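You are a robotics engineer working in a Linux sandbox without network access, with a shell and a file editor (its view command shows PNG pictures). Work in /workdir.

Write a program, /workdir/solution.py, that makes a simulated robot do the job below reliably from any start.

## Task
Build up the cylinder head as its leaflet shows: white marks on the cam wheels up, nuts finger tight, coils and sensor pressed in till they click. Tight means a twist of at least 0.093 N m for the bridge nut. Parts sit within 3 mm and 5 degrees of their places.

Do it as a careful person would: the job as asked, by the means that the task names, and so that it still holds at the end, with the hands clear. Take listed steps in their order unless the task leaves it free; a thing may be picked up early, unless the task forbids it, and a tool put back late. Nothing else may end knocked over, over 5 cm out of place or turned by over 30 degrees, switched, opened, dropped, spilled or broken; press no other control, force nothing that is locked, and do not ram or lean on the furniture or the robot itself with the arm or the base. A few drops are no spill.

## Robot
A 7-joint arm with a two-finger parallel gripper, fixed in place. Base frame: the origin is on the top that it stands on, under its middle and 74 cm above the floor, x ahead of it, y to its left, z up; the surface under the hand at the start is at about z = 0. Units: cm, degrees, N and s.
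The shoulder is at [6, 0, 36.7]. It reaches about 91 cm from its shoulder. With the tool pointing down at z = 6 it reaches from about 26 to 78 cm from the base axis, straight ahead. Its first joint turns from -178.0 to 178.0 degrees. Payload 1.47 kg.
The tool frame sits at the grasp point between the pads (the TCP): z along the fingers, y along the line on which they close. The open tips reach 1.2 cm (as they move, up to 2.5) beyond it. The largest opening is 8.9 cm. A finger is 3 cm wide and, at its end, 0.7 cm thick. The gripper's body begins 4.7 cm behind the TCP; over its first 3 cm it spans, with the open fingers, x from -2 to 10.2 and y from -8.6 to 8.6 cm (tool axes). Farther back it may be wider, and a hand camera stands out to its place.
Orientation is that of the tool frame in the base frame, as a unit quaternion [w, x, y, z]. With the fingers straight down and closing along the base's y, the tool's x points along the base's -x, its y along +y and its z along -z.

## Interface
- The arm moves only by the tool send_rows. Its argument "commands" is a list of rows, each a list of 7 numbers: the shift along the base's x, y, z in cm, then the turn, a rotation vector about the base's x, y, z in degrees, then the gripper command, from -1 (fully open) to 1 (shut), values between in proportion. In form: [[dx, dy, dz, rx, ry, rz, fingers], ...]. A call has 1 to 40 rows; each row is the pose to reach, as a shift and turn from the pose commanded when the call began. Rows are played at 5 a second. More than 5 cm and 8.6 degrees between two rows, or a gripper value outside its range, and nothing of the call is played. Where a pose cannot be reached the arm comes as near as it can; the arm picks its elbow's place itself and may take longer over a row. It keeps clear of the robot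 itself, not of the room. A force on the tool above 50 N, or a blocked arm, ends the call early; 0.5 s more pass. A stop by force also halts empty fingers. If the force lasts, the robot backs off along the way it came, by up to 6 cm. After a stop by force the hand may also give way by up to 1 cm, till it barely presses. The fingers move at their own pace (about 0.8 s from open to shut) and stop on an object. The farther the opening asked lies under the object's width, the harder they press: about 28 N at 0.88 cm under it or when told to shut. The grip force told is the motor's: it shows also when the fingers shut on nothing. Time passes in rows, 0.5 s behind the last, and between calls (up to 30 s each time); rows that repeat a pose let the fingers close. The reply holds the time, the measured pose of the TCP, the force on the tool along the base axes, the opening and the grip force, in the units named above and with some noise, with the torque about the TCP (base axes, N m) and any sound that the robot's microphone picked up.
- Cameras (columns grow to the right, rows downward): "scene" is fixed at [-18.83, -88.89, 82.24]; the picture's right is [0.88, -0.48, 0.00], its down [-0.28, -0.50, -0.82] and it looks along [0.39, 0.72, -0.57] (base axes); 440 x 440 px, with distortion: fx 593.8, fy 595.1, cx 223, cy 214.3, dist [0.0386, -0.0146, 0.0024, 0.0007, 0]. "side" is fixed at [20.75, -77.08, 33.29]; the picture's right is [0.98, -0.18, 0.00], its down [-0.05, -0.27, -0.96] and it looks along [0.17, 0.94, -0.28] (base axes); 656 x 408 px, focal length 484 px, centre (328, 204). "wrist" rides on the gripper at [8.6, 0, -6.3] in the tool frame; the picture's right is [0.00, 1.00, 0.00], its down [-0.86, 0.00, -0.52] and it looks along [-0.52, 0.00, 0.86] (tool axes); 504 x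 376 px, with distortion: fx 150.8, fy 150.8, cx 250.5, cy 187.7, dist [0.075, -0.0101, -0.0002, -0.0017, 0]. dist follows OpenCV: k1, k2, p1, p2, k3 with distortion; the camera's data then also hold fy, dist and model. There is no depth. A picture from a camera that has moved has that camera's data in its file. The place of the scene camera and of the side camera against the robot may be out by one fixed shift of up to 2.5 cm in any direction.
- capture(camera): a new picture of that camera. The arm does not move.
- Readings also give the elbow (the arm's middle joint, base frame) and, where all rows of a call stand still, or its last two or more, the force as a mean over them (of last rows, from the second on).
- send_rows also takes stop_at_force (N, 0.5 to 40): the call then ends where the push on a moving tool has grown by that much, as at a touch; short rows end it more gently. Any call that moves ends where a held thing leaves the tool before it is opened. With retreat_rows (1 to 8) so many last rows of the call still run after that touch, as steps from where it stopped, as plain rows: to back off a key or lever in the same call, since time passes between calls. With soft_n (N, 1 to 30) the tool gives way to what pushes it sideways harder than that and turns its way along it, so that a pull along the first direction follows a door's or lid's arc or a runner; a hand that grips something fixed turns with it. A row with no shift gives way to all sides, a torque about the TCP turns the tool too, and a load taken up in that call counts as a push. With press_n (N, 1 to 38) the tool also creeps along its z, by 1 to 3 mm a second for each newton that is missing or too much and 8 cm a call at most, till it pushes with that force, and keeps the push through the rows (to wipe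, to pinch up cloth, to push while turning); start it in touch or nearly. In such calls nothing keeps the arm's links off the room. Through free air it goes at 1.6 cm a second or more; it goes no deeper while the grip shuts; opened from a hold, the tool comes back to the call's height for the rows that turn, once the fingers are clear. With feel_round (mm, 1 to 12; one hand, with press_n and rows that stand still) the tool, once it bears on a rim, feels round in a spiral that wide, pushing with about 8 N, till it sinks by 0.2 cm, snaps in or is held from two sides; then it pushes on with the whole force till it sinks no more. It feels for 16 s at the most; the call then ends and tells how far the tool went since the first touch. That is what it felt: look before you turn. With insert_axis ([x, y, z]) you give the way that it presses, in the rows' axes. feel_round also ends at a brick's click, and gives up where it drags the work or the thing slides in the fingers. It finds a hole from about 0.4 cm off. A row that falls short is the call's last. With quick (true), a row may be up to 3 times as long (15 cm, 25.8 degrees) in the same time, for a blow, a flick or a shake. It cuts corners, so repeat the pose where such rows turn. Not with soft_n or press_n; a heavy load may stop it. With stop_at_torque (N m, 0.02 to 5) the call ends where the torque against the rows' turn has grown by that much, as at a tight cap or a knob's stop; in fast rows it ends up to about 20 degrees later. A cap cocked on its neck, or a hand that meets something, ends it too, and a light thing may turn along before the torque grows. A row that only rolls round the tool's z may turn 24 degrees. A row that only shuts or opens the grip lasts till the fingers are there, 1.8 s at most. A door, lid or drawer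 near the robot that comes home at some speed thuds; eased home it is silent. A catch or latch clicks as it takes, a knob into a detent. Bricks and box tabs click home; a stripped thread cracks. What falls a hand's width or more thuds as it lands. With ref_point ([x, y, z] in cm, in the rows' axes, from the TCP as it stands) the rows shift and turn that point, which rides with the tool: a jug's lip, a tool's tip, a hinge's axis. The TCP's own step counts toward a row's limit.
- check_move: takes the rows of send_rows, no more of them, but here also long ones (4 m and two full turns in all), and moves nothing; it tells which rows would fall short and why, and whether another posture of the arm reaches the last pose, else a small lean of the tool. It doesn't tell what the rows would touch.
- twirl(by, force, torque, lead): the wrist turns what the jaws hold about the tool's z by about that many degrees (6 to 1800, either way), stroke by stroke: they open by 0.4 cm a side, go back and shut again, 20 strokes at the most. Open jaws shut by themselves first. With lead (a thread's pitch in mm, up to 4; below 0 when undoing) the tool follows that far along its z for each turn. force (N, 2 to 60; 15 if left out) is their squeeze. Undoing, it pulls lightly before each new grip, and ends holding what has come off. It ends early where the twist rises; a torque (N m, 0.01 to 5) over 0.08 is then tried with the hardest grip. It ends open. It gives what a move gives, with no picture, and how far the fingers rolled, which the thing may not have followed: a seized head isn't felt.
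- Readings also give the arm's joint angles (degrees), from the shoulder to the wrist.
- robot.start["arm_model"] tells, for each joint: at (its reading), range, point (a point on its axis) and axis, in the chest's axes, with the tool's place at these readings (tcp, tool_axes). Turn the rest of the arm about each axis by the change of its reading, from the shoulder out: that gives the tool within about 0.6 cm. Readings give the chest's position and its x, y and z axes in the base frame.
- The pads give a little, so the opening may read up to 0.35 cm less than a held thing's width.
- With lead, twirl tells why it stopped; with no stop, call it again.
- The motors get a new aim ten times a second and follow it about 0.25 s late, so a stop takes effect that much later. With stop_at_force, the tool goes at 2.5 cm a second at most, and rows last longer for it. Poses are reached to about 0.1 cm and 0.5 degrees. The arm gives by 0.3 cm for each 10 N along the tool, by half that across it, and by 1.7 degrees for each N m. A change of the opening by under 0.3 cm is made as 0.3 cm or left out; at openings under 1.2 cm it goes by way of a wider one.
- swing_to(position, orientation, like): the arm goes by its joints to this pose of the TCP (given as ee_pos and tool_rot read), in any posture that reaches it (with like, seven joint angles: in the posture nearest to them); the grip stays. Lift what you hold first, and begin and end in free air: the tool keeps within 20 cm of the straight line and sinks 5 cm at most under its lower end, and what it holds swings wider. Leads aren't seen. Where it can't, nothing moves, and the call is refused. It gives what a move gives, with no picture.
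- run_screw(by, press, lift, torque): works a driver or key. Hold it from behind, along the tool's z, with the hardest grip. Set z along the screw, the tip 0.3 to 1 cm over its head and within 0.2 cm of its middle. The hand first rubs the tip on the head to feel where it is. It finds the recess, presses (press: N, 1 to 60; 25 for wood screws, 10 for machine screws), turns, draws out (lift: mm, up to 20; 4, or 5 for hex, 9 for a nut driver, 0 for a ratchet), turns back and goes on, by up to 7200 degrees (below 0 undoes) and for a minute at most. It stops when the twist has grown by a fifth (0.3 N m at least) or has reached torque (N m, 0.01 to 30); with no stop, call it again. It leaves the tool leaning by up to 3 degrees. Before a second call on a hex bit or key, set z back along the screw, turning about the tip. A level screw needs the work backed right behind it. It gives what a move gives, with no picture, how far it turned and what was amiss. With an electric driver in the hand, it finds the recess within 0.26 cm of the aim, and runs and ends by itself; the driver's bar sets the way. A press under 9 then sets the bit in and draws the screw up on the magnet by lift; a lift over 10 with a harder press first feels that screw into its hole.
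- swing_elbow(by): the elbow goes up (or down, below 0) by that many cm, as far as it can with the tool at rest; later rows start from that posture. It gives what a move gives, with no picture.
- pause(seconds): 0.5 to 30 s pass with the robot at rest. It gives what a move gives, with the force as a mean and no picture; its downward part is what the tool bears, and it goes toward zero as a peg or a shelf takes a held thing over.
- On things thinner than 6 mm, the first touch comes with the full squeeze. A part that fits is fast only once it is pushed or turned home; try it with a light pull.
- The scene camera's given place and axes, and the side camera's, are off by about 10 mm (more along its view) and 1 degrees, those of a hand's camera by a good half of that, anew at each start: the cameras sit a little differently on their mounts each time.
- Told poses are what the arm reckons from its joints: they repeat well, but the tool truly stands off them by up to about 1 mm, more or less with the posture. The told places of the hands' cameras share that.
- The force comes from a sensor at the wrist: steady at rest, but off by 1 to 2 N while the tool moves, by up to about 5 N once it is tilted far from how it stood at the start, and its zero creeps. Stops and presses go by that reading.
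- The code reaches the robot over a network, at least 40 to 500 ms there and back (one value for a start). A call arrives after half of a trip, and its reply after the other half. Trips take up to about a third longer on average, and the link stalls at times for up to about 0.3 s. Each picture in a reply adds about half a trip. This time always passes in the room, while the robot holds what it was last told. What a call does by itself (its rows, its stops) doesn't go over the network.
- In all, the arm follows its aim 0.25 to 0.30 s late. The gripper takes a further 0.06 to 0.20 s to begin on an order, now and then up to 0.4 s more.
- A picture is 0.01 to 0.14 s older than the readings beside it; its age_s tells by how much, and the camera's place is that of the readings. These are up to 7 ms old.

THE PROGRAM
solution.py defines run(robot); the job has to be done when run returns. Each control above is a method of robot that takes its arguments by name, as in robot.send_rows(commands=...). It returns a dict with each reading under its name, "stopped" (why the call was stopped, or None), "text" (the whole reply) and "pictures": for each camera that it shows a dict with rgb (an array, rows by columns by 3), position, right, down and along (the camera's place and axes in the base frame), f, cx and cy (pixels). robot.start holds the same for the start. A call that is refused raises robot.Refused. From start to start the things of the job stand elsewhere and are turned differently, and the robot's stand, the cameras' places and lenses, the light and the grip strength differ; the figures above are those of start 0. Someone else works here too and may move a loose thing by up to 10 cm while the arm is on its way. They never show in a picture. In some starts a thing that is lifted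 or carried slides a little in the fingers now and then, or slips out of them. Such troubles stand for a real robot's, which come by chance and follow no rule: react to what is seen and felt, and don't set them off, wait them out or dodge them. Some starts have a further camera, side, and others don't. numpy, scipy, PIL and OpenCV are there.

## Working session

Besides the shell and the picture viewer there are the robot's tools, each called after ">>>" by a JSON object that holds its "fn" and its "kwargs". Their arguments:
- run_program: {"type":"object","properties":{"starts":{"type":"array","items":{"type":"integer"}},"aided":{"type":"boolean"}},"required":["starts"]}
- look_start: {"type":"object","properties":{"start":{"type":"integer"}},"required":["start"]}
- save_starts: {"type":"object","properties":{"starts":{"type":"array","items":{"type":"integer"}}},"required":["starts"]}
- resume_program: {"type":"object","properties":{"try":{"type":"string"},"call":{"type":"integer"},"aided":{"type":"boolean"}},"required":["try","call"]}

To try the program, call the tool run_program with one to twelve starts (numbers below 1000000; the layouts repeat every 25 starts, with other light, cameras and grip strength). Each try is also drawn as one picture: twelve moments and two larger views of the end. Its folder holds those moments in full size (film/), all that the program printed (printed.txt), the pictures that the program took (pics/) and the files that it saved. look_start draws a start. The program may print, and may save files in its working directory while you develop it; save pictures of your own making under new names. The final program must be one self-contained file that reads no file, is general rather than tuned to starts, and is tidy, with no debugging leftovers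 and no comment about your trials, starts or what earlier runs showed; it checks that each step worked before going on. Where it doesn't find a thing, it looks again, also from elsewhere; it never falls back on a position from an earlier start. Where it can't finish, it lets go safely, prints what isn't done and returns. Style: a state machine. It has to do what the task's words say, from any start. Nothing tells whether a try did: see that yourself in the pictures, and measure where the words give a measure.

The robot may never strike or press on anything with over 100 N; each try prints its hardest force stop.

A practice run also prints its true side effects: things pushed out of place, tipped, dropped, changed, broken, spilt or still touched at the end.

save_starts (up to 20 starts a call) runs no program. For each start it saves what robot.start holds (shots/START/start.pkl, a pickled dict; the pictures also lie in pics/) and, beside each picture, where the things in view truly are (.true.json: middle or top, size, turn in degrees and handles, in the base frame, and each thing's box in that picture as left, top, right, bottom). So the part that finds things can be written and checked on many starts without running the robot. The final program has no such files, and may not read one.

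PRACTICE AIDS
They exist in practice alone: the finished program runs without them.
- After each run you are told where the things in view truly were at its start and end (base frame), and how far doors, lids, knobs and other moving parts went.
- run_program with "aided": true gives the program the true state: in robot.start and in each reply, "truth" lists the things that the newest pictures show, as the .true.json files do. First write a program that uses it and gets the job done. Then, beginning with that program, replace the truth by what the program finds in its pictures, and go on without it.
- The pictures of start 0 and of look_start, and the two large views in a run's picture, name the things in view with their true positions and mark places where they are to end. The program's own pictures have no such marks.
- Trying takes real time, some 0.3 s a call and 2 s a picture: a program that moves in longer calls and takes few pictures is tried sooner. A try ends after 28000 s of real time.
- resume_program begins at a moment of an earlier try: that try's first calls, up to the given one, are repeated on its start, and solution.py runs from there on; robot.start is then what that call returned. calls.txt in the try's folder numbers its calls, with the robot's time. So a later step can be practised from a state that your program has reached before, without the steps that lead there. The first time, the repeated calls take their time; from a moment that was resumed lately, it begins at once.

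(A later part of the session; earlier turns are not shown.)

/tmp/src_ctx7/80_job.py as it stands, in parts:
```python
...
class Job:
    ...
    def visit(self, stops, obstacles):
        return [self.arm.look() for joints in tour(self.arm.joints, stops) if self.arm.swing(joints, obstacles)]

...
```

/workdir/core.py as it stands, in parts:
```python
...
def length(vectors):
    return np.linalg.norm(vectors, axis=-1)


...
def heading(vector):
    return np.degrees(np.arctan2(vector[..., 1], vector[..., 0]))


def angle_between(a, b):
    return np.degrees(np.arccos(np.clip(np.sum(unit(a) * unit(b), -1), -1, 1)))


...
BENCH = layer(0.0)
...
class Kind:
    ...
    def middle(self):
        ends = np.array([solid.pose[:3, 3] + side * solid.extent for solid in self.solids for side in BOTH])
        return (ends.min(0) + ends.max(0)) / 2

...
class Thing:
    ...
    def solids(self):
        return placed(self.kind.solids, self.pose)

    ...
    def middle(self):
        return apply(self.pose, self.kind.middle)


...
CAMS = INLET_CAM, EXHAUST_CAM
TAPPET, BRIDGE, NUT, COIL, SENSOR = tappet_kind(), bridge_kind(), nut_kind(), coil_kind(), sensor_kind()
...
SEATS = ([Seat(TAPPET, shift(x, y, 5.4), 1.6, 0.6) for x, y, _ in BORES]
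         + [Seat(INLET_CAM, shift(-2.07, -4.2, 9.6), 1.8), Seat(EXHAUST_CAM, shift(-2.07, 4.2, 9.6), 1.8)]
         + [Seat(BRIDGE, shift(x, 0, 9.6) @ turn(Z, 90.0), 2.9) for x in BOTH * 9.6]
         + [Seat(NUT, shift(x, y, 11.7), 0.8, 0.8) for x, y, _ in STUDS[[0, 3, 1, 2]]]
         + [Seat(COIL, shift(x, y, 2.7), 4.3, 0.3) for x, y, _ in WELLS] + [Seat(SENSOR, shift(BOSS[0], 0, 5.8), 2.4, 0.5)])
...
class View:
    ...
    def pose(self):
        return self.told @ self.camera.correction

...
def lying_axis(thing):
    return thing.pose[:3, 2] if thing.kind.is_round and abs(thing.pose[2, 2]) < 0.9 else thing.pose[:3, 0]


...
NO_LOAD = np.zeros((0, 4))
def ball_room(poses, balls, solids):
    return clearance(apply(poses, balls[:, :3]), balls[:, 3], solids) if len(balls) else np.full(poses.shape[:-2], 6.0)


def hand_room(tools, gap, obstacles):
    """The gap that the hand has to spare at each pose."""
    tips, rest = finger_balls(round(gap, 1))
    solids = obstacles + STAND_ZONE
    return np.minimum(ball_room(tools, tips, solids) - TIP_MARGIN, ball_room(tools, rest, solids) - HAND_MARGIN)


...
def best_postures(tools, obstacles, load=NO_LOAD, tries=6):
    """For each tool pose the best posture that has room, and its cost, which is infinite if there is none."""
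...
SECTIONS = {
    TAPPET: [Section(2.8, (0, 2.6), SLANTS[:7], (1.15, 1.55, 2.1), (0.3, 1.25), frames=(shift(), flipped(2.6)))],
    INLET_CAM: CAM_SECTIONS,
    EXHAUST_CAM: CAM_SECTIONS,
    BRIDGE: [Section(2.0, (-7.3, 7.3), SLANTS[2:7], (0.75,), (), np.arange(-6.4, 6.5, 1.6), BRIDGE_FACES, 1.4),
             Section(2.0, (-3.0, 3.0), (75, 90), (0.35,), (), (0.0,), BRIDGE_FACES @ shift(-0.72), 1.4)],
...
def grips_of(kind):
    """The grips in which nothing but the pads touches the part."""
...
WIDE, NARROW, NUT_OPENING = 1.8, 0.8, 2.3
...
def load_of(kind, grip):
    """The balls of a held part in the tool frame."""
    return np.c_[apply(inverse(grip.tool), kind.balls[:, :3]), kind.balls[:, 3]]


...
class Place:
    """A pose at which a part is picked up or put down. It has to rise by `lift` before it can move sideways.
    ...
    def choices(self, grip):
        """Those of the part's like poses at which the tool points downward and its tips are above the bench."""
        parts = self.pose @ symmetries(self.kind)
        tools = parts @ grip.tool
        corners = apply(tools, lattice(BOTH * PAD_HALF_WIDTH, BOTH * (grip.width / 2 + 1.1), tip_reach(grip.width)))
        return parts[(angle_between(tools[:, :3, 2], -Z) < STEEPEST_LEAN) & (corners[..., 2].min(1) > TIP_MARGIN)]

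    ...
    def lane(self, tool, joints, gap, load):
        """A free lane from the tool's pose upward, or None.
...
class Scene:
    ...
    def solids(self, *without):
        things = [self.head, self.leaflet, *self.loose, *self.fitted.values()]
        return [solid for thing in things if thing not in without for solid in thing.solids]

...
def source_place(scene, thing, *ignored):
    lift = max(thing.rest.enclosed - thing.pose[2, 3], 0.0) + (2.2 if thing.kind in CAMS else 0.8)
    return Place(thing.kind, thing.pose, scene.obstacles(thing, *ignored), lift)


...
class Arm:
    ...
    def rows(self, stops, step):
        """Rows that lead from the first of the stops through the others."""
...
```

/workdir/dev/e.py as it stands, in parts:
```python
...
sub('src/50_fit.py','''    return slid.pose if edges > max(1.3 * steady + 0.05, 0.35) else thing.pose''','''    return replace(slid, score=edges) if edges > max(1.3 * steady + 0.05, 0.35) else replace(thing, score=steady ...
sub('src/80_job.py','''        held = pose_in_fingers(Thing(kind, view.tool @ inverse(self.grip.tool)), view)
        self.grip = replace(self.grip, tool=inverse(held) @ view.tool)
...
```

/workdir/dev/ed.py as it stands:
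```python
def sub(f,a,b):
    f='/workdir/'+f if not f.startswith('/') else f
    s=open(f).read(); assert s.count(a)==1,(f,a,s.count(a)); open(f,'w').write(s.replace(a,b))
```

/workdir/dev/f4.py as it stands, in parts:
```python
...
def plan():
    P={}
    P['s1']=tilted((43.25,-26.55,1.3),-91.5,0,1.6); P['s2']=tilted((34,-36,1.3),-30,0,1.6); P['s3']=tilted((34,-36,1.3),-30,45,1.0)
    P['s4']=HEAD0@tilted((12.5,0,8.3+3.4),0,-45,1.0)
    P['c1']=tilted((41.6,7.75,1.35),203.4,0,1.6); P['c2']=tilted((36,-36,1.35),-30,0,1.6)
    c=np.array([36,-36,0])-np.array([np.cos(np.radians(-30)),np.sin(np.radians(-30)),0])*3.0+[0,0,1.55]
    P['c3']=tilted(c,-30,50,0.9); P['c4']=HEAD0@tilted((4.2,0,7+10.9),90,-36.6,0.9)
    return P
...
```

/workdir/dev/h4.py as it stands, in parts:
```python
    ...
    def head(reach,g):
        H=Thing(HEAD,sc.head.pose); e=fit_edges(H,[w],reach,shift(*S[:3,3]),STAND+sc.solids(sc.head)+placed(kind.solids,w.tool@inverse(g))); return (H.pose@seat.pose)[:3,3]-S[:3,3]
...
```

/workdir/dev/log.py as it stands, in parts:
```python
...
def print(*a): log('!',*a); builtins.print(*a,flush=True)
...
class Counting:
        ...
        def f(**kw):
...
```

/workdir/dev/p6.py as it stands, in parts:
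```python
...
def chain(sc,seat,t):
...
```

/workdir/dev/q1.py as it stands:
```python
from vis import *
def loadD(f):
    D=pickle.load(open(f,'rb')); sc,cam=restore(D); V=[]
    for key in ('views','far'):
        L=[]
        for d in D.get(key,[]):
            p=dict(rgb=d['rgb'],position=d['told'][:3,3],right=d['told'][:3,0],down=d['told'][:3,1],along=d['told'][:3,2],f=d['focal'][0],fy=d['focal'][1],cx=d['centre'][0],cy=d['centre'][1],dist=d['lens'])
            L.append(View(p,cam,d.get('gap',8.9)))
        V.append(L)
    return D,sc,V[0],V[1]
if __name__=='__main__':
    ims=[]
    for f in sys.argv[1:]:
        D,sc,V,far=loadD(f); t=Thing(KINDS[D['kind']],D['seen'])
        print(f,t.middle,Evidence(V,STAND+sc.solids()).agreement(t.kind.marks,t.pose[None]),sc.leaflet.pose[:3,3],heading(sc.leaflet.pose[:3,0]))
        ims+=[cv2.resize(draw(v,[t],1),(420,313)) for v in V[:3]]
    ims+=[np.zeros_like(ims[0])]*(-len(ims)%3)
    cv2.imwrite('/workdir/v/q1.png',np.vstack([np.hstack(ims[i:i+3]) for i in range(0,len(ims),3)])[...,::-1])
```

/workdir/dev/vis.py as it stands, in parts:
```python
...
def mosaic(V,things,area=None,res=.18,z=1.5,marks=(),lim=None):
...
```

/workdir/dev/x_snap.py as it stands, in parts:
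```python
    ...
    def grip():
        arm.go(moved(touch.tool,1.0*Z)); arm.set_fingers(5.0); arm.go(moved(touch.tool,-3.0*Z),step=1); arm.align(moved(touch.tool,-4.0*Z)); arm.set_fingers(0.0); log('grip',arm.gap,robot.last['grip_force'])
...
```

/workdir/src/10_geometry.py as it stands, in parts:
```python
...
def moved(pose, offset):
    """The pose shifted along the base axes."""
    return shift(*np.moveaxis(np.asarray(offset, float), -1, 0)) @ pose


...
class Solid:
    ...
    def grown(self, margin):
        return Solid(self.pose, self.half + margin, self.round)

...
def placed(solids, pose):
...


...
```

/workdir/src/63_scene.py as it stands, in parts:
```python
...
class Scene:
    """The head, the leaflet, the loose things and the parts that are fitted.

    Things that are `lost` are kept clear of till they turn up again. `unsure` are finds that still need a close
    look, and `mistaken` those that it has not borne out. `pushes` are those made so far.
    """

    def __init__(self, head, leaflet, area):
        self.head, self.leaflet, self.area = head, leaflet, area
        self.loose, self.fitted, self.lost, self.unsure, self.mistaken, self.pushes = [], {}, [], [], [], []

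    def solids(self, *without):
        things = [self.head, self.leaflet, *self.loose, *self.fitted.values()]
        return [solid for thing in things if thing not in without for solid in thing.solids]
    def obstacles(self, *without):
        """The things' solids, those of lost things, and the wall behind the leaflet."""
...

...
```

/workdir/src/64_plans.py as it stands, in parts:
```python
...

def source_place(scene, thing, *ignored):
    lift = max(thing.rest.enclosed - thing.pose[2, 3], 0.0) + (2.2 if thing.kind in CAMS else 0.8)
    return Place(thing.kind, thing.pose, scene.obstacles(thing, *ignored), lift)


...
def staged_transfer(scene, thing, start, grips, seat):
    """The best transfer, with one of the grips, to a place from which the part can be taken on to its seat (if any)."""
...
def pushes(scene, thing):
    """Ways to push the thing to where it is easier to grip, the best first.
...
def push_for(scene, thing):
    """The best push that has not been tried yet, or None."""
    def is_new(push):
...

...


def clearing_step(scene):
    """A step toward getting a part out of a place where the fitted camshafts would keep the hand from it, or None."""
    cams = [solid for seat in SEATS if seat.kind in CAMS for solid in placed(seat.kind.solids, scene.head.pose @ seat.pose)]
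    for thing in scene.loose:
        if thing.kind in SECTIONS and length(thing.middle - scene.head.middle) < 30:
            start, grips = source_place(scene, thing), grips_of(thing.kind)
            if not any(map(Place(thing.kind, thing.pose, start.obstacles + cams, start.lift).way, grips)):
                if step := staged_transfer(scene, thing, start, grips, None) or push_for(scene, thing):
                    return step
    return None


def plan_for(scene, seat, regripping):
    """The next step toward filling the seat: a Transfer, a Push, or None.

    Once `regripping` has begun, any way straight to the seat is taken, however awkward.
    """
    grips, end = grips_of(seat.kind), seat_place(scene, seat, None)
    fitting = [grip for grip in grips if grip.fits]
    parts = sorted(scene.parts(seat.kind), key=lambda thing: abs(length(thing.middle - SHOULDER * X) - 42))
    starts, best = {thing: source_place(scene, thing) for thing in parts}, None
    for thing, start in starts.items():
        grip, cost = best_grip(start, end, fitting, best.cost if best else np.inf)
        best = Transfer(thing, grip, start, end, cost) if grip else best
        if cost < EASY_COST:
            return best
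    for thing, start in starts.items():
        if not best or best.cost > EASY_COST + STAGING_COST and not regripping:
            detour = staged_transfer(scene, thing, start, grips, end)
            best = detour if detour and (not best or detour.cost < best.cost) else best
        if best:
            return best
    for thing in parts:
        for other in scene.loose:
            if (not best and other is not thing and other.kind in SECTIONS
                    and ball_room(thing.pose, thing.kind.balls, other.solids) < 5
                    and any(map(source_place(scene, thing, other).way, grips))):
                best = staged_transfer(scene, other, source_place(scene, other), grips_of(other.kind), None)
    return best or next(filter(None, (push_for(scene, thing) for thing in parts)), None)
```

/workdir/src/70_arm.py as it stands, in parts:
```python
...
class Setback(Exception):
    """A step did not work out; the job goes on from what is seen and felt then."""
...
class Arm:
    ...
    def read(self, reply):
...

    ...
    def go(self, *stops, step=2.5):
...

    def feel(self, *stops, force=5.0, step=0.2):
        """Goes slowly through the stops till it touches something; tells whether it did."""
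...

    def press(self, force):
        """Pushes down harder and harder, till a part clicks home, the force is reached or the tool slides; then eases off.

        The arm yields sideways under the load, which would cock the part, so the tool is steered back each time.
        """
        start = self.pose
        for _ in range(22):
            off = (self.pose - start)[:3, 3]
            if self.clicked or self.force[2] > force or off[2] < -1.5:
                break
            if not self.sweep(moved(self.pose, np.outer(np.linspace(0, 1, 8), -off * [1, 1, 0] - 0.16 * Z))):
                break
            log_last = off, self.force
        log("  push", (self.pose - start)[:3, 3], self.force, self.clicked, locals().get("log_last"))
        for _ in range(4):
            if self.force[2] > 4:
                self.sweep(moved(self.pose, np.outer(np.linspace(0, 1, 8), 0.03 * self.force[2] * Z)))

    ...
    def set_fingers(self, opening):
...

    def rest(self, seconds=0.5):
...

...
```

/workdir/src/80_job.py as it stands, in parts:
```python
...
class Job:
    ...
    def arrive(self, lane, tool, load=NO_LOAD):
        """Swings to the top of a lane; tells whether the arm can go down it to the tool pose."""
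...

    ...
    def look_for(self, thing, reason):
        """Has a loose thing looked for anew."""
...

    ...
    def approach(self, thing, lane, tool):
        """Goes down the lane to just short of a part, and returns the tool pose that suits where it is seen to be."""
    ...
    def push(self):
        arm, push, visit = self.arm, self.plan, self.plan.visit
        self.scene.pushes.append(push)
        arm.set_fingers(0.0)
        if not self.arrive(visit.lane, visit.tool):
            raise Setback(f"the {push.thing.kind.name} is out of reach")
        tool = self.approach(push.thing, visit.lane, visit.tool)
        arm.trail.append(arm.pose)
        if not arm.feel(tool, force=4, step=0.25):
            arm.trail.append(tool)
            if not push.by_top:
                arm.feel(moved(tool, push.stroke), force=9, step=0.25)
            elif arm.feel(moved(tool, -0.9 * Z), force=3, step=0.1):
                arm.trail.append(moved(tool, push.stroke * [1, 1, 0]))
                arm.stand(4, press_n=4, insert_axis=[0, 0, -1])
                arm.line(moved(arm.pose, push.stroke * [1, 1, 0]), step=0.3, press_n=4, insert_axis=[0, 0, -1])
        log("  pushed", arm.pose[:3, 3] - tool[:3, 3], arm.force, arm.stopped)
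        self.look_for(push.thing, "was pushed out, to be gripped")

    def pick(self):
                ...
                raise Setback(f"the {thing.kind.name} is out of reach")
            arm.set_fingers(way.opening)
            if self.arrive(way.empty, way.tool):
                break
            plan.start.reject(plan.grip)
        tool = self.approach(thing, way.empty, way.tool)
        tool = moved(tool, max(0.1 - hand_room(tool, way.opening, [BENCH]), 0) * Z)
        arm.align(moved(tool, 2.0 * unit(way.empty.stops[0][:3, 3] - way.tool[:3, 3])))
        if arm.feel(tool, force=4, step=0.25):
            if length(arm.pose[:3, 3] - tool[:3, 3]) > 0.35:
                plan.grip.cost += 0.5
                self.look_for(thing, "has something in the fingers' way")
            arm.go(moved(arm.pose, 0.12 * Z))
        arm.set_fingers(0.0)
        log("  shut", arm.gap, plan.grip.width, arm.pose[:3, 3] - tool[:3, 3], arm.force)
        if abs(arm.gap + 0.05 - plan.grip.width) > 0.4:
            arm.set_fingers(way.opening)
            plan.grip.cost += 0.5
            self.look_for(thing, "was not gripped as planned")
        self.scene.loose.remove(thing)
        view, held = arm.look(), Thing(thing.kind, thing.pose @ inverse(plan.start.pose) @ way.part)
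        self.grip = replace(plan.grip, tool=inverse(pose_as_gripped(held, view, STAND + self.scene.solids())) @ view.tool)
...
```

```bash
cd /workdir; sed -n 20,136p src/20_robot.py
```

```text
    return box((-150, 150), (-150, 150), (-5, height))


BENCH = layer(0.0)
STAND = [box((-13.6, 13.6), (-13.1, 22.1), (7, 10)), cylinder(11.2, (0, 7)), cylinder(3.2, (10, 150), -10, 17),
         cylinder(7.0, (10, 27), 6), cylinder(6.4, (27, 42), 6)]

# Balls (x, y, z, radius) on the links, by the number of the joint that carries them.
LINK_BALLS = {
    1: [(0, 0, 0, 5.6), (0, 5, 0, 5.6), (0, 9, 0, 5.4)],
    2: [(0, 9.5, 5, 4.8), (0, 9, 11.5, 4.8), (0, 4.5, 12, 4.8), (0, 0, 12, 4.8), (0, 0, 18, 4.8), (1.5, 0, 24, 5)],
    4: [(0, 0, 0, 5.2), (0, -4, 0, 5), (0, -8, 0, 4.8), (-4, -8, 1, 4.4), (-7.75, -7, 3, 4.4), (-7.75, -3, 6, 4.4),
        (-7.75, 0, 10, 4.4), (-7.75, 0, 16, 4.4)],
    5: [(0, 0, -13, 4.2), (0, -4, -10, 4.2), (0, -7.5, -6, 4), (0, -8, 0, 4), (0, -4, 0, 4)],
    6: [(0, 0, 0, 4.2), (-4, 0, 0, 4), (-7.6, 0, -0.5, 4), (-7.6, 0, 3, 4), (-7.6, 0, 6.5, 4)],
}


def tip_reach(gap):
    """How far the finger tips stand beyond the TCP at this opening."""
    return float(np.interp(gap, [0, 0.9, 1.8, 3.1, 4.5, 5.6, 6.7, 7.8, 8.9],
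                           [2.45, 2.5, 2.53, 2.48, 2.38, 2.2, 1.96, 1.65, 1.23]))


@lru_cache(maxsize=None)
def finger_solids(gap):
    tip, face = tip_reach(gap), gap / 2
    elbow_y, elbow_z = np.interp(gap, [0, 2.2, 8.9], [4.5, 5.3, 7.8]), np.interp(gap, [0, 2.2, 8.9], [-4.9, -5.3, -7.5])
    link = np.array([0, elbow_y - face - 1.2, elbow_z - tip + 4.8])
    one = [box((-1.55, 1.55), (face, face + 0.7), (tip - 4.3, tip)),
           box((-1.0, 1.0), (face + 0.3, face + 1.3), (tip - 4.3, tip - 1.3)),
           box((-1.3, 1.3), (face, face + 1.9), (tip - 5.6, tip - 4.0)),
           box((-1.1, 1.1), (-0.6, length(link) + 0.9), (-0.8, 0.8)).at(
               shift(0, face + 1.2, tip - 4.8) @ turn(X, np.degrees(np.arctan2(link[2], link[1]))))]
    return one + [solid.at(turn(Z, 180.0)) for solid in one]


PALM = [box((-2.6, 2.6), (-5.3, 5.3), (-10, -4.7)), box((-3.7, 3.7), (-5.3, 5.3), (-16.3, -9.5)),
        box((-5.8, -3.0), (-1.4, 1.4), (-12.7, -8.1))]
CAMERA_BODY = [box((-1.8, 1.8), (-1.6, 1.6), (-2.9, 0.3)).at(CAMERA_MOUNT),
               box((0, 6.5), (-0.6, 0.6), (-0.6, 0.6)).at(shift(3.3, 0, -12.9) @ turn(Y, -37.0))]


@lru_cache(maxsize=None)
def finger_balls(gap):
    """Balls on the two finger tips and balls on the rest of the hand, in the tool frame."""
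    fingers = balls_of(finger_solids(gap))
    tips = fingers[:, 2] > tip_reach(gap) - 3.0
    corners = lattice(BOTH * 1.55, np.outer(BOTH, gap / 2 + np.array([0, 0.7])).ravel(), tip_reach(gap))
    return np.r_[fingers[tips], np.c_[corners, np.zeros(8)]], np.concatenate([fingers[~tips], balls_of(PALM + CAMERA_BODY)])


def link_frames(joints):
    """The frames behind each of the seven joints; the last one is the tool's."""
    offsets = (SHOULDER, 0 * X, 0 * X, UPPER_ARM, FOREARM, 0 * X, WRIST_TO_TCP)
    frames, frame = [], np.eye(4)
    for k in range(7):
        frame = frame @ shift(*offsets[k]) @ turn(JOINT_AXES[k], joints[..., k] + (180.0 if k == 6 else 0.0))
        frames.append(frame)
    return frames


def tool_pose(joints):
    return link_frames(np.asarray(joints, float))[-1]


def postures(tools, rolls):
    """All joint solutions for the tool poses (n) at the given angles of the last joint (m), as (n, 4 m, 7).

    Solutions that do not exist are NaN.
    """
    hand = tools[:, None, :3, :3] @ turn(Z, 180.0 - rolls)[:, :3, :3]
    reach = tools[:, None, :3, 3] - hand @ WRIST_TO_TCP - SHOULDER
    upper, fore = length(UPPER_ARM), length(FOREARM)
    stretched = np.arctan2(UPPER_ARM[0], UPPER_ARM[2]) - np.arctan2(FOREARM[0], FOREARM[2])
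    seen = np.einsum("nmij,nmi->nmj", hand, reach)
    found = []
    with np.errstate(invalid="ignore"):
        q4 = stretched + np.arccos((length(reach) ** 2 - upper ** 2 - fore ** 2) / (2 * upper * fore))
        along = UPPER_ARM[0] * np.sin(q4) + UPPER_ARM[2] * np.cos(q4) + FOREARM[2]
        opening = np.arccos(along / np.hypot(seen[..., 0], seen[..., 2]))
        for side in (1, -1):
            q6 = side * opening - np.arctan2(seen[..., 0], seen[..., 2])
            q5 = np.pi - np.arctan2(seen[..., 1], np.cos(q6) * seen[..., 0] + np.sin(q6) * seen[..., 2])
            c4, s4, c5, s5, c6, s6 = (f(q) for q in (q4, q5, q6) for f in (np.cos, np.sin))
            up = np.stack([c6 * c5 * -s4 - s6 * c4, s5 * s4, s6 * c5 * -s4 + c6 * c4], -1)
            across = np.stack([c6 * s5, c5, s6 * s5], -1)
            up, across = (np.einsum("nmij,nmj->nmi", hand, vector) for vector in (up, across))
            q1, q2 = np.arctan2(up[..., 1], up[..., 0]), np.arccos(np.clip(up[..., 2], -1, 1))
            q3 = np.arctan2(across[..., 2], -np.cross(across, up)[..., 2])
            for a, b, c in ((q1, q2, q3), (q1 + np.pi, -q2, q3 + np.pi)):
                found.append(np.stack([a, b, c, q4, q5, q6, np.radians(rolls) + 0 * q4], -1))
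    joints = np.degrees(np.concatenate(found, 1))
    joints[..., [0, 2, 4, 5]] = wrap(joints[..., [0, 2, 4, 5]])
    return joints


def limit_margin(joints):
    return np.minimum(joints - JOINT_LIMITS[:, 0], JOINT_LIMITS[:, 1] - joints).min(-1)


def posture_cost(joints):
    """Low for postures with the elbow up and room left in each joint; infinite for impossible ones."""
    margin = limit_margin(joints)
    swivel = np.abs(np.sin(np.radians(joints[..., 1])) * np.sin(np.radians(joints[..., 2])))
    cost = (np.abs(joints[..., 2]) / 150 + 1.5 * swivel + np.abs(joints[..., 4]) / 150
            + np.maximum(12 - margin, 0) / 8 + np.maximum(np.abs(joints[..., 6]) - 130, 0) / 60
            + np.maximum(55 - joints[..., 3], 0) / 15)
    return np.where((margin > 2) & (joints[..., 3] > 33), cost, np.inf)


def arm_balls(joints):
    """Centres (..., n, 3) and radii (n) of the balls on the links, and the joint that carries each."""
    frames = link_frames(joints)
    centres = [apply(frames[k - 1], np.array(balls)[:, :3]) for k, balls in LINK_BALLS.items()]
    radii, carriers = np.array([(ball[3], k) for k, balls in LINK_BALLS.items() for ball in balls]).T
    return np.concatenate(centres, -2), radii, carriers
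```

```bash
cd /workdir/dev; export OMP_NUM_THREADS=1; cat > s5.py <<'EOF'
from q1 import *
def first(r,run='036'):
    d=f'../runs/{run}_start{r}'; f=sorted(glob.glob(d+'/views*.pkl'),key=lambda p:int(p.split('views')[-1][:-4])); return loadD(f[0])
CASES=((102,BRIDGE,(17.8,11.8)),(109,SENSOR,(18.5,12.7)),(105,NUT,(35.8,-5)),(105,SENSOR,(33.7,-5.6)),(73,SENSOR,(33,-18.5)))
def near(sc,k,m): return min(sc.parts(k),key=lambda t:length(t.middle[:2]-m))
def diag(sc,t,*ign):
        P=source_place(sc,t,*ign); cnt=dict(ch=0,hand=0,post=0,empty=0,loaded=0); best=-9
        for g in grips_of(t.kind):
            parts=P.choices(g)
            if not len(parts): continue
            cnt['ch']+=1; tools=parts@g.tool
            r=np.minimum(hand_room(tools,g.width+NARROW,P.obstacles+[BENCH]),hand_room(tools,g.width,P.obstacles)); best=max(best,r.max())
            if r.max()<=0: continue
            cnt['hand']+=1; tools=tools[r>0]; j,c=best_postures(tools,P.obstacles+[BENCH],load_of(t.kind,g))
            if not np.isfinite(c).any(): continue
            cnt['post']+=1; k=np.argmin(c)
            if not P.lane(tools[k],j[k],g.width+NARROW,NO_LOAD): continue
            cnt['empty']+=1
            if P.lane(tools[k],j[k],g.width,load_of(t.kind,g)): cnt['loaded']+=1
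        return cnt,round(best,2)
if __name__=='__main__':
    ims=[]
    for r,k,m in CASES[:4]:
        D,sc,V,_=first(r); t=near(sc,k,m); print(r,k.name,t.middle,round(heading(lying_axis(t))),diag(sc,t),diag(sc,t,*[x for x in sc.loose if x.kind in SECTIONS]))
        if r!=105 or k is NUT:
            im=mosaic(V,sc.loose+[sc.head],None,.075,lim=(t.middle[:2]-18,t.middle[:2]+18),marks=[t.middle])[:480,:480].copy(); hi=t.middle[:2]+18
            px=lambda p:np.stack([(hi[1]-p[...,1])/.075,(hi[0]-p[...,0])/.075],-1).astype(np.int32)
            cv2.polylines(im,[px(np.array([[13.6,-13.1],[13.6,22.1],[-13.6,22.1],[-13.6,-13.1]]))],True,(255,0,255),1); ims.append(im)
    cv2.imwrite('/workdir/v/q1.png',np.hstack(ims)[...,::-1])
EOF
python3 s5.py
```

```text
102 bridge [17.79 11.8   1.07] 34 ({'ch': 86, 'hand': 0, 'post': 0, 'empty': 0, 'loaded': 0}, np.float64(-1.08)) ({'ch': 86, 'hand': 0, 'post': 0, 'empty': 0, 'loaded': 0}, np.float64(-1.08))
109 sensor [18.51 12.7   1.3 ] -43 ({'ch': 120, 'hand': 0, 'post': 0, 'empty': 0, 'loaded': 0}, np.float64(-0.26)) ({'ch': 120, 'hand': 0, 'post': 0, 'empty': 0, 'loaded': 0}, np.float64(-0.26))
105 nut [35.81 -5.    0.68] 2 ({'ch': 22, 'hand': 0, 'post': 0, 'empty': 0, 'loaded': 0}, np.float64(-0.11)) ({'ch': 22, 'hand': 13, 'post': 13, 'empty': 13, 'loaded': 13}, np.float64(0.3))
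105 sensor [33.69 -5.59  1.18] 142 ({'ch': 120, 'hand': 4, 'post': 1, 'empty': 0, 'loaded': 0}, np.float64(0.36)) ({'ch': 120, 'hand': 35, 'post': 29, 'empty': 19, 'loaded': 19}, np.float64(0.57))
```

View /workdir/v/q1.png

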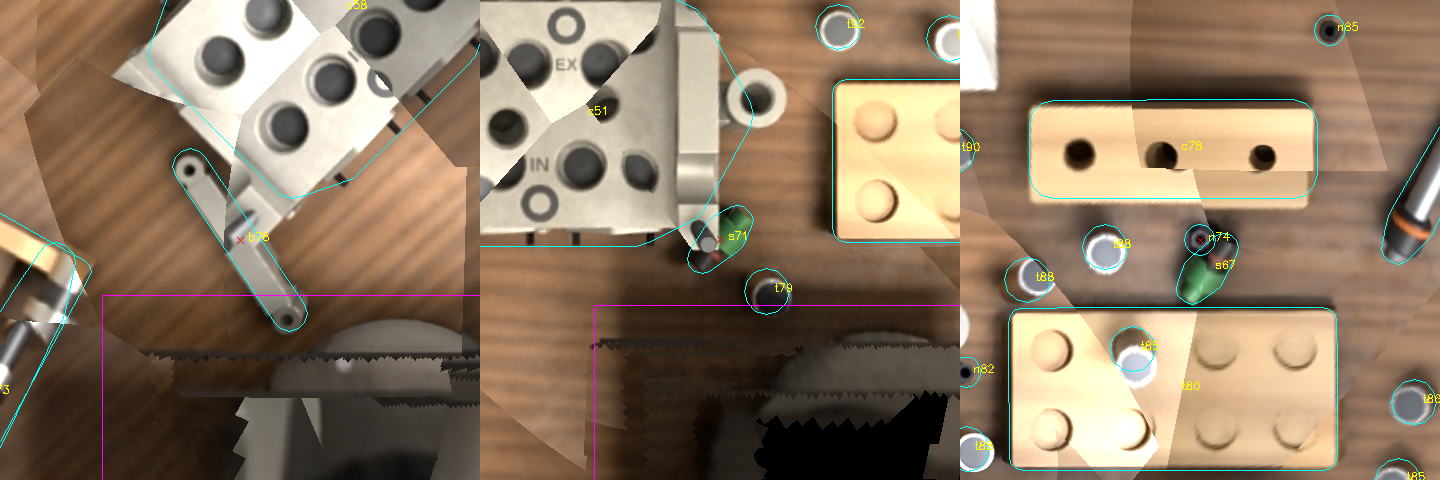

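```bash
cd /workdir; sed -n 1,62p src/60_paths.py; cd dev; export OMP_NUM_THREADS=1; cat > s6.py <<'EOF'
from s5 import *
def limits(sc,t,n=6):
    P=source_place(sc,t); rows=[]
    for g in grips_of(t.kind):
        for part in P.choices(g):
            tool=part@g.tool; rows.append((min(hand_room(tool,g.width+NARROW,P.obstacles+[BENCH]),hand_room(tool,g.width,P.obstacles)),g,tool))
    rows.sort(key=lambda r:-r[0])
    for r,g,tool in rows[:n]:
        names={'stand':[], 'bench':[BENCH],'head':sc.head.solids[:-2],'flanks':sc.head.solids[-2:],'rest':sc.solids(t,sc.head)}
        j,c=best_postures(tool[None],P.obstacles+[BENCH],load_of(t.kind,g))
        print('  %.2f'%r,'w',g.width,'lean %.0f'%angle_between(tool[:3,2],-Z),'from %.0f'%heading(-tool[:3,2]),{k:round(float(hand_room(tool,g.width+NARROW,v)),2) for k,v in names.items()},c)
if __name__=='__main__':
  for r,k,m in CASES[:4]:
    D,sc,V,_=first(r); sc.loose=[x for x in sc.loose if x.kind is not TAPPET]; t=near(sc,k,m); print(r,k.name); limits(sc,t,5)
EOF
python3 s6.py
```

```text
# ---------------------------------------------------------------------------------------------------------
# Room for the arm, and paths through it
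# ---------------------------------------------------------------------------------------------------------

TIP_MARGIN, HAND_MARGIN, LINK_MARGIN, SWING_MARGIN = 0.12, 0.5, 1.0, 1.5
ROLLS = np.arange(-170.0, 171.0, 4.0)
JOINT_WEIGHTS = np.array([1.0, 1.0, 0.7, 0.8, 0.5, 0.5, 0.25])
STAND_ZONE = [solid.grown(0.5) for solid in STAND]
HAND_BULK = np.array([(0, y, z, 3.6) for y in BOTH * 2.5 for z in (-7, -13)] + [(9.2, 0, -7.4, 2.4), (0, 0, 0, 2.8)])
NO_LOAD = np.zeros((0, 4))


def ball_room(poses, balls, solids):
    return clearance(apply(poses, balls[:, :3]), balls[:, 3], solids) if len(balls) else np.full(poses.shape[:-2], 6.0)


def hand_room(tools, gap, obstacles):
    """The gap that the hand has to spare at each pose."""
    tips, rest = finger_balls(round(gap, 1))
    solids = obstacles + STAND_ZONE
    return np.minimum(ball_room(tools, tips, solids) - TIP_MARGIN, ball_room(tools, rest, solids) - HAND_MARGIN)


def arm_room(joints, obstacles, load=NO_LOAD):
    """The gap that the arm's links have to spare in each posture, from the room and from the robot itself."""
    centres, radii, carriers = arm_balls(joints)
    carried = np.r_[HAND_BULK, load[::6]]
    hand = apply(tool_pose(joints), carried[:, :3])
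    upper, outer, inner, wrist = carriers <= 2, carriers >= 4, carriers <= 4, carriers >= 5
    gaps = [clearance(centres[:, outer], radii[outer], obstacles + STAND), clearance(centres[:, upper], radii[upper], STAND[2:3])]
    for some, some_radii, others in ((hand, carried[:, 3], inner), (centres[:, wrist], radii[wrist], upper)):
        distances = length(some[:, :, None] - centres[:, None, others]) - some_radii[:, None] - radii[others]
        gaps.append(distances.min((1, 2)) - 1.0)
    return np.minimum.reduce(gaps) - LINK_MARGIN


def joint_distance(a, b):
    return length((a - b) * JOINT_WEIGHTS)


def best_postures(tools, obstacles, load=NO_LOAD, tries=6):
    """For each tool pose the best posture that has room, and its cost, which is infinite if there is none."""
    joints = postures(tools, ROLLS)
    costs = posture_cost(joints)
    rows, picks = np.arange(len(tools))[:, None], np.argsort(costs, 1)[:, :2 * tries:2]
    joints, costs = np.nan_to_num(joints[rows, picks]), costs[rows, picks]
    room = arm_room(joints.reshape(-1, 7), obstacles, load).reshape(costs.shape)
    costs = np.where(room > 0, costs + 0.25 * np.maximum(2 - room, 0), np.inf)
    best = rows[:, 0], np.argmin(costs, 1)
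    return joints[best], costs[best]


def along(stops, step):
    """Tool poses on the straight lines through the stops."""
    legs = [blend(a, b, spread(0, 1, step / max(length(b[:3, 3] - a[:3, 3]), step))[1:]) for a, b in zip(stops, stops[1:])]
    return np.concatenate([stops[0][None], *legs])


def follow(joints, tools):
    """The postures in which the arm would follow the tool poses, or None if it cannot."""
102 bridge
  -1.08 w 2.0 lean 30 from 34 {'stand': -1.08, 'bench': -1.08, 'head': -1.08, 'flanks': -1.08, 'rest': -1.08} [0.1]
  -1.08 w 2.0 lean 30 from 34 {'stand': -1.08, 'bench': -1.08, 'head': -1.08, 'flanks': -1.08, 'rest': -1.08} [1.02]
  -1.22 w 2.0 lean 15 from 34 {'stand': -1.17, 'bench': -1.17, 'head': -1.22, 'flanks': -1.17, 'rest': -1.17} [0.95]
  -1.22 w 2.0 lean 15 from 34 {'stand': -1.2, 'bench': -1.2, 'head': -1.22, 'flanks': -1.2, 'rest': -1.2} [1.06]
  -1.34 w 2.0 lean 0 from 124 {'stand': -1.34, 'bench': -1.34, 'head': -1.34, 'flanks': -1.34, 'rest': -1.34} [0.94]
109 sensor
  -0.26 w 2.6 lean 47 from -58 {'stand': 2.09, 'bench': 0.1, 'head': -0.25, 'flanks': -0.26, 'rest': 2.09} [0.85]
  -0.27 w 2.6 lean 21 from -87 {'stand': -0.25, 'bench': -0.25, 'head': -0.25, 'flanks': -0.27, 'rest': -0.25} [inf]
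  -0.27 w 2.6 lean 21 from -87 {'stand': -0.25, 'bench': -0.25, 'head': -0.25, 'flanks': -0.27, 'rest': -0.25} [inf]
  -0.31 w 2.6 lean 33 from -67 {'stand': 0.81, 'bench': 0.11, 'head': 0.09, 'flanks': -0.31, 'rest': 0.81} [0.7]
  -0.31 w 2.6 lean 33 from -67 {'stand': 0.81, 'bench': 0.11, 'head': 0.09, 'flanks': -0.31, 'rest': 0.81} [0.7]
105 nut
  -0.11 w 1.4 lean 0 from -43 {'stand': 5.5, 'bench': 0.3, 'head': 5.5, 'flanks': 5.5, 'rest': -0.07} [0.01]
  -0.11 w 1.4 lean 0 from -43 {'stand': 5.5, 'bench': 0.3, 'head': 5.5, 'flanks': 5.5, 'rest': -0.07} [0.01]
  -0.19 w 1.4 lean 0 from -58 {'stand': 5.5, 'bench': 0.3, 'head': 5.5, 'flanks': 5.5, 'rest': -0.19} [0.09]
  -0.19 w 1.4 lean 0 from -58 {'stand': 5.5, 'bench': 0.3, 'head': 5.5, 'flanks': 5.5, 'rest': -0.19} [0.02]
  -0.45 w 1.4 lean 0 from -28 {'stand': 5.5, 'bench': 0.3, 'head': 5.5, 'flanks': 5.5, 'rest': -0.45} [0.]
105 sensor
  0.36 w 2.6 lean 44 from 142 {'stand': 4.88, 'bench': 0.6, 'head': 4.88, 'flanks': 4.88, 'rest': 0.36} [inf]
  0.32 w 2.6 lean 29 from 142 {'stand': 5.5, 'bench': 0.61, 'head': 5.5, 'flanks': 5.5, 'rest': 0.32} [1.19]
  0.32 w 2.6 lean 29 from 142 {'stand': 5.5, 'bench': 0.61, 'head': 5.5, 'flanks': 5.5, 'rest': 0.32} [inf]
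  0.19 w 2.6 lean 59 from 142 {'stand': 2.98, 'bench': 0.58, 'head': 2.98, 'flanks': 2.98, 'rest': 0.21} [inf]
  0.04 w 2.6 lean 44 from 142 {'stand': 4.73, 'bench': 0.05, 'head': 4.73, 'flanks': 4.73, 'rest': 0.04} [inf]
```

```bash
cd /workdir/dev; export OMP_NUM_THREADS=1; grep -n -A3 'def grown' ../src/10_geometry.py; sed -n 175,181p ../runs/036_start109/log.txt | cut -c1-150; python3 - <<'EOF'
from ed import sub
sub('src/64_plans.py','''def source_place(scene, thing, *ignored):
    lift = max(thing.rest.enclosed - thing.pose[2, 3], 0.0) + (2.2 if thing.kind in CAMS else 0.8)
    return Place(thing.kind, thing.pose, scene.obstacles(thing, *ignored), lift)
''','''def source_place(scene, thing, *ignored, tight=False):
    """Where a part is picked up. If that is `tight`, the finger tips may brush what is next to it."""
    lift = max(thing.rest.enclosed - thing.pose[2, 3], 0.0) + (2.2 if thing.kind in CAMS else 0.8)
    return Place(thing.kind, thing.pose, [solid.grown(-0.35 * tight) for solid in scene.obstacles(thing, *ignored)], lift)
''')
s=open('/workdir/src/64_plans.py').read()
a=s.index('def clearing_step(scene):'); b=s.index('def plan_for(')
s=s[:a]+'''def freeing_step(scene, parts):
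    """The gentlest step that gets one of the parts, or a neighbour that is in the way, out into the open; or None."""
    neighbours = [other for thing in parts for other in scene.loose
                  if other not in parts and other.kind in SECTIONS and ball_room(thing.pose, thing.kind.balls, other.solids) < 5
                  and not any(map(source_place(scene, thing).way, grips_of(thing.kind)))
                  and any(map(source_place(scene, thing, other).way, grips_of(thing.kind)))]
    transfers = (staged_transfer(scene, thing, source_place(scene, thing, tight=tight), grips_of(thing.kind), None)
                 for tight in (False, True) for thing in parts + neighbours
                 if not tight or sum(length(spot - thing.middle) < 1.5 for spot in scene.misses) < 2)
    return next(filter(None, itertools.chain(transfers, (push_for(scene, thing) for thing in parts + neighbours))), None)


def clearing_step(scene):
    """A step toward getting a part out of a place where the fitted camshafts would keep the hand from it, or None."""
    cams = [solid for seat in SEATS if seat.kind in CAMS for solid in placed(seat.kind.solids, scene.head.pose @ seat.pose)]
    for thing in scene.loose:
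        if thing.kind in SECTIONS and length(thing.middle - scene.head.middle) < 30:
            start = source_place(scene, thing)
            if not any(map(Place(thing.kind, thing.pose, start.obstacles + cams, start.lift).way, grips_of(thing.kind))):
                if step := freeing_step(scene, [thing]):
                    return step
    return None


'''+s[b:]
a=s.index('''    for thing in parts:
        for other in scene.loose:
            if (not best''')
s=s[:a]+'''    return freeing_step(scene, parts)
'''
open('/workdir/src/64_plans.py','w').write(s)
sub('src/63_scene.py','''`pushes` are those made so far.
''','''`pushes` are those tried so far, and `misses` the
    spots at which a grip has failed.
''')
sub('src/63_scene.py','''        self.loose, self.fitted, self.lost, self.unsure, self.mistaken, self.pushes = [], {}, [], [], [], []
''','''        self.loose, self.fitted, self.lost, self.unsure = [], {}, [], []
        self.mistaken, self.pushes, self.misses = [], [], []
''')
sub('src/80_job.py','''        self.scene.pushes.append(push)
        arm.set_fingers(0.0)
        if not self.arrive(visit.lane, visit.tool):
            raise Setback(f"the {push.thing.kind.name} is out of reach")
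        tool = self.approach(push.thing, visit.lane, visit.tool)
        arm.trail.append(arm.pose)
        if not arm.feel(tool, force=4, step=0.25):
            arm.trail.append(tool)
''','''        self.scene.pushes.append(push)
        arm.set_fingers(0.0)
        if not self.arrive(visit.lane, visit.tool):
            raise Setback(f"the {push.thing.kind.name} is out of reach")
        tool = self.approach(push.thing, visit.lane, visit.tool)
        arm.trail.append(arm.pose)
        if arm.get_to(tool):
            tool = arm.pose
            arm.trail.append(tool)
''')
sub('src/80_job.py','''        if arm.feel(tool, force=4, step=0.25):
            if length(arm.pose[:3, 3] - tool[:3, 3]) > 0.35:
                plan.grip.cost += 0.5
                self.look_for(thing, "has something in the fingers' way")
            arm.go(moved(arm.pose, 0.12 * Z))
''','''        if not arm.get_to(tool):
            plan.grip.cost += 0.5
            self.look_for(thing, "has something in the fingers' way")
''')
sub('src/70_arm.py','''    def press(self, force):''','''    def get_to(self, target):
        """Feels its way to a pose; tells whether it got there, or at least nearly, before it touched something."""
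        if self.feel(target, force=4, step=0.25):
            if length(self.pose[:3, 3] - target[:3, 3]) > 0.35:
                return False
            self.go(moved(self.pose, 0.12 * Z))
        return True

    def press(self, force):''')
EOF
cd ..; ./build.sh dev/log.py; sed -n '/def pick/,/def holds/p' src/80_job.py
```

```text
101:    def grown(self, margin):
102-        return Solid(self.pose, self.half + margin, self.round)
103-
104-    def local(self, points):
READ_MARKS #563 t782 cpu54 m213
CHOOSE #563 t782 cpu54 m213
  plan push sensor [18.51 12.70 1.30] [17.09 14.04 2.10] [2.12 -2.12 -0.60] 65 4.84 top
PUSH #563 t782 cpu61 m213
  confirm 0.00 0.36 [18.51 12.70 1.30] [0.00 0.00 0.00] 
! push: the sensor is not where it was
RECOVER #571 t800 cpu62 m213
2930 solution.py
    def pick(self):
        arm, plan, thing = self.arm, self.plan, self.plan.thing
        while True:
            way = plan.start.way(plan.grip)
            if way is None:
                plan.grip.cost += 1.0
                raise Setback(f"the {thing.kind.name} is out of reach")
            arm.set_fingers(way.opening)
            if self.arrive(way.empty, way.tool):
                break
            plan.start.reject(plan.grip)
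        tool = self.approach(thing, way.empty, way.tool)
        tool = moved(tool, max(0.1 - hand_room(tool, way.opening, [BENCH]), 0) * Z)
        arm.align(moved(tool, 2.0 * unit(way.empty.stops[0][:3, 3] - way.tool[:3, 3])))
        if not arm.get_to(tool):
            plan.grip.cost += 0.5
            self.look_for(thing, "has something in the fingers' way")
        arm.set_fingers(0.0)
        log("  shut", arm.gap, plan.grip.width, arm.pose[:3, 3] - tool[:3, 3], arm.force)
        if abs(arm.gap + 0.05 - plan.grip.width) > 0.4:
            arm.set_fingers(way.opening)
            plan.grip.cost += 0.5
            self.look_for(thing, "was not gripped as planned")
        self.scene.loose.remove(thing)
        view, held = arm.look(), Thing(thing.kind, thing.pose @ inverse(plan.start.pose) @ way.part)
        self.grip = replace(plan.grip, tool=inverse(pose_as_gripped(held, view, STAND + self.scene.solids())) @ view.tool)
        log_hand(self, view, "ref")
        self.misfits, arm.clicked, carried_by = 0, False, arm.pose[:3, 3] - way.tool[:3, 3]
        arm.trail = [moved(stop, carried_by * [1, 1, 0]) for stop in way.loaded.stops[::-1]]
        arm.retreat()
        return State.CARRY

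    def holds(self):
```

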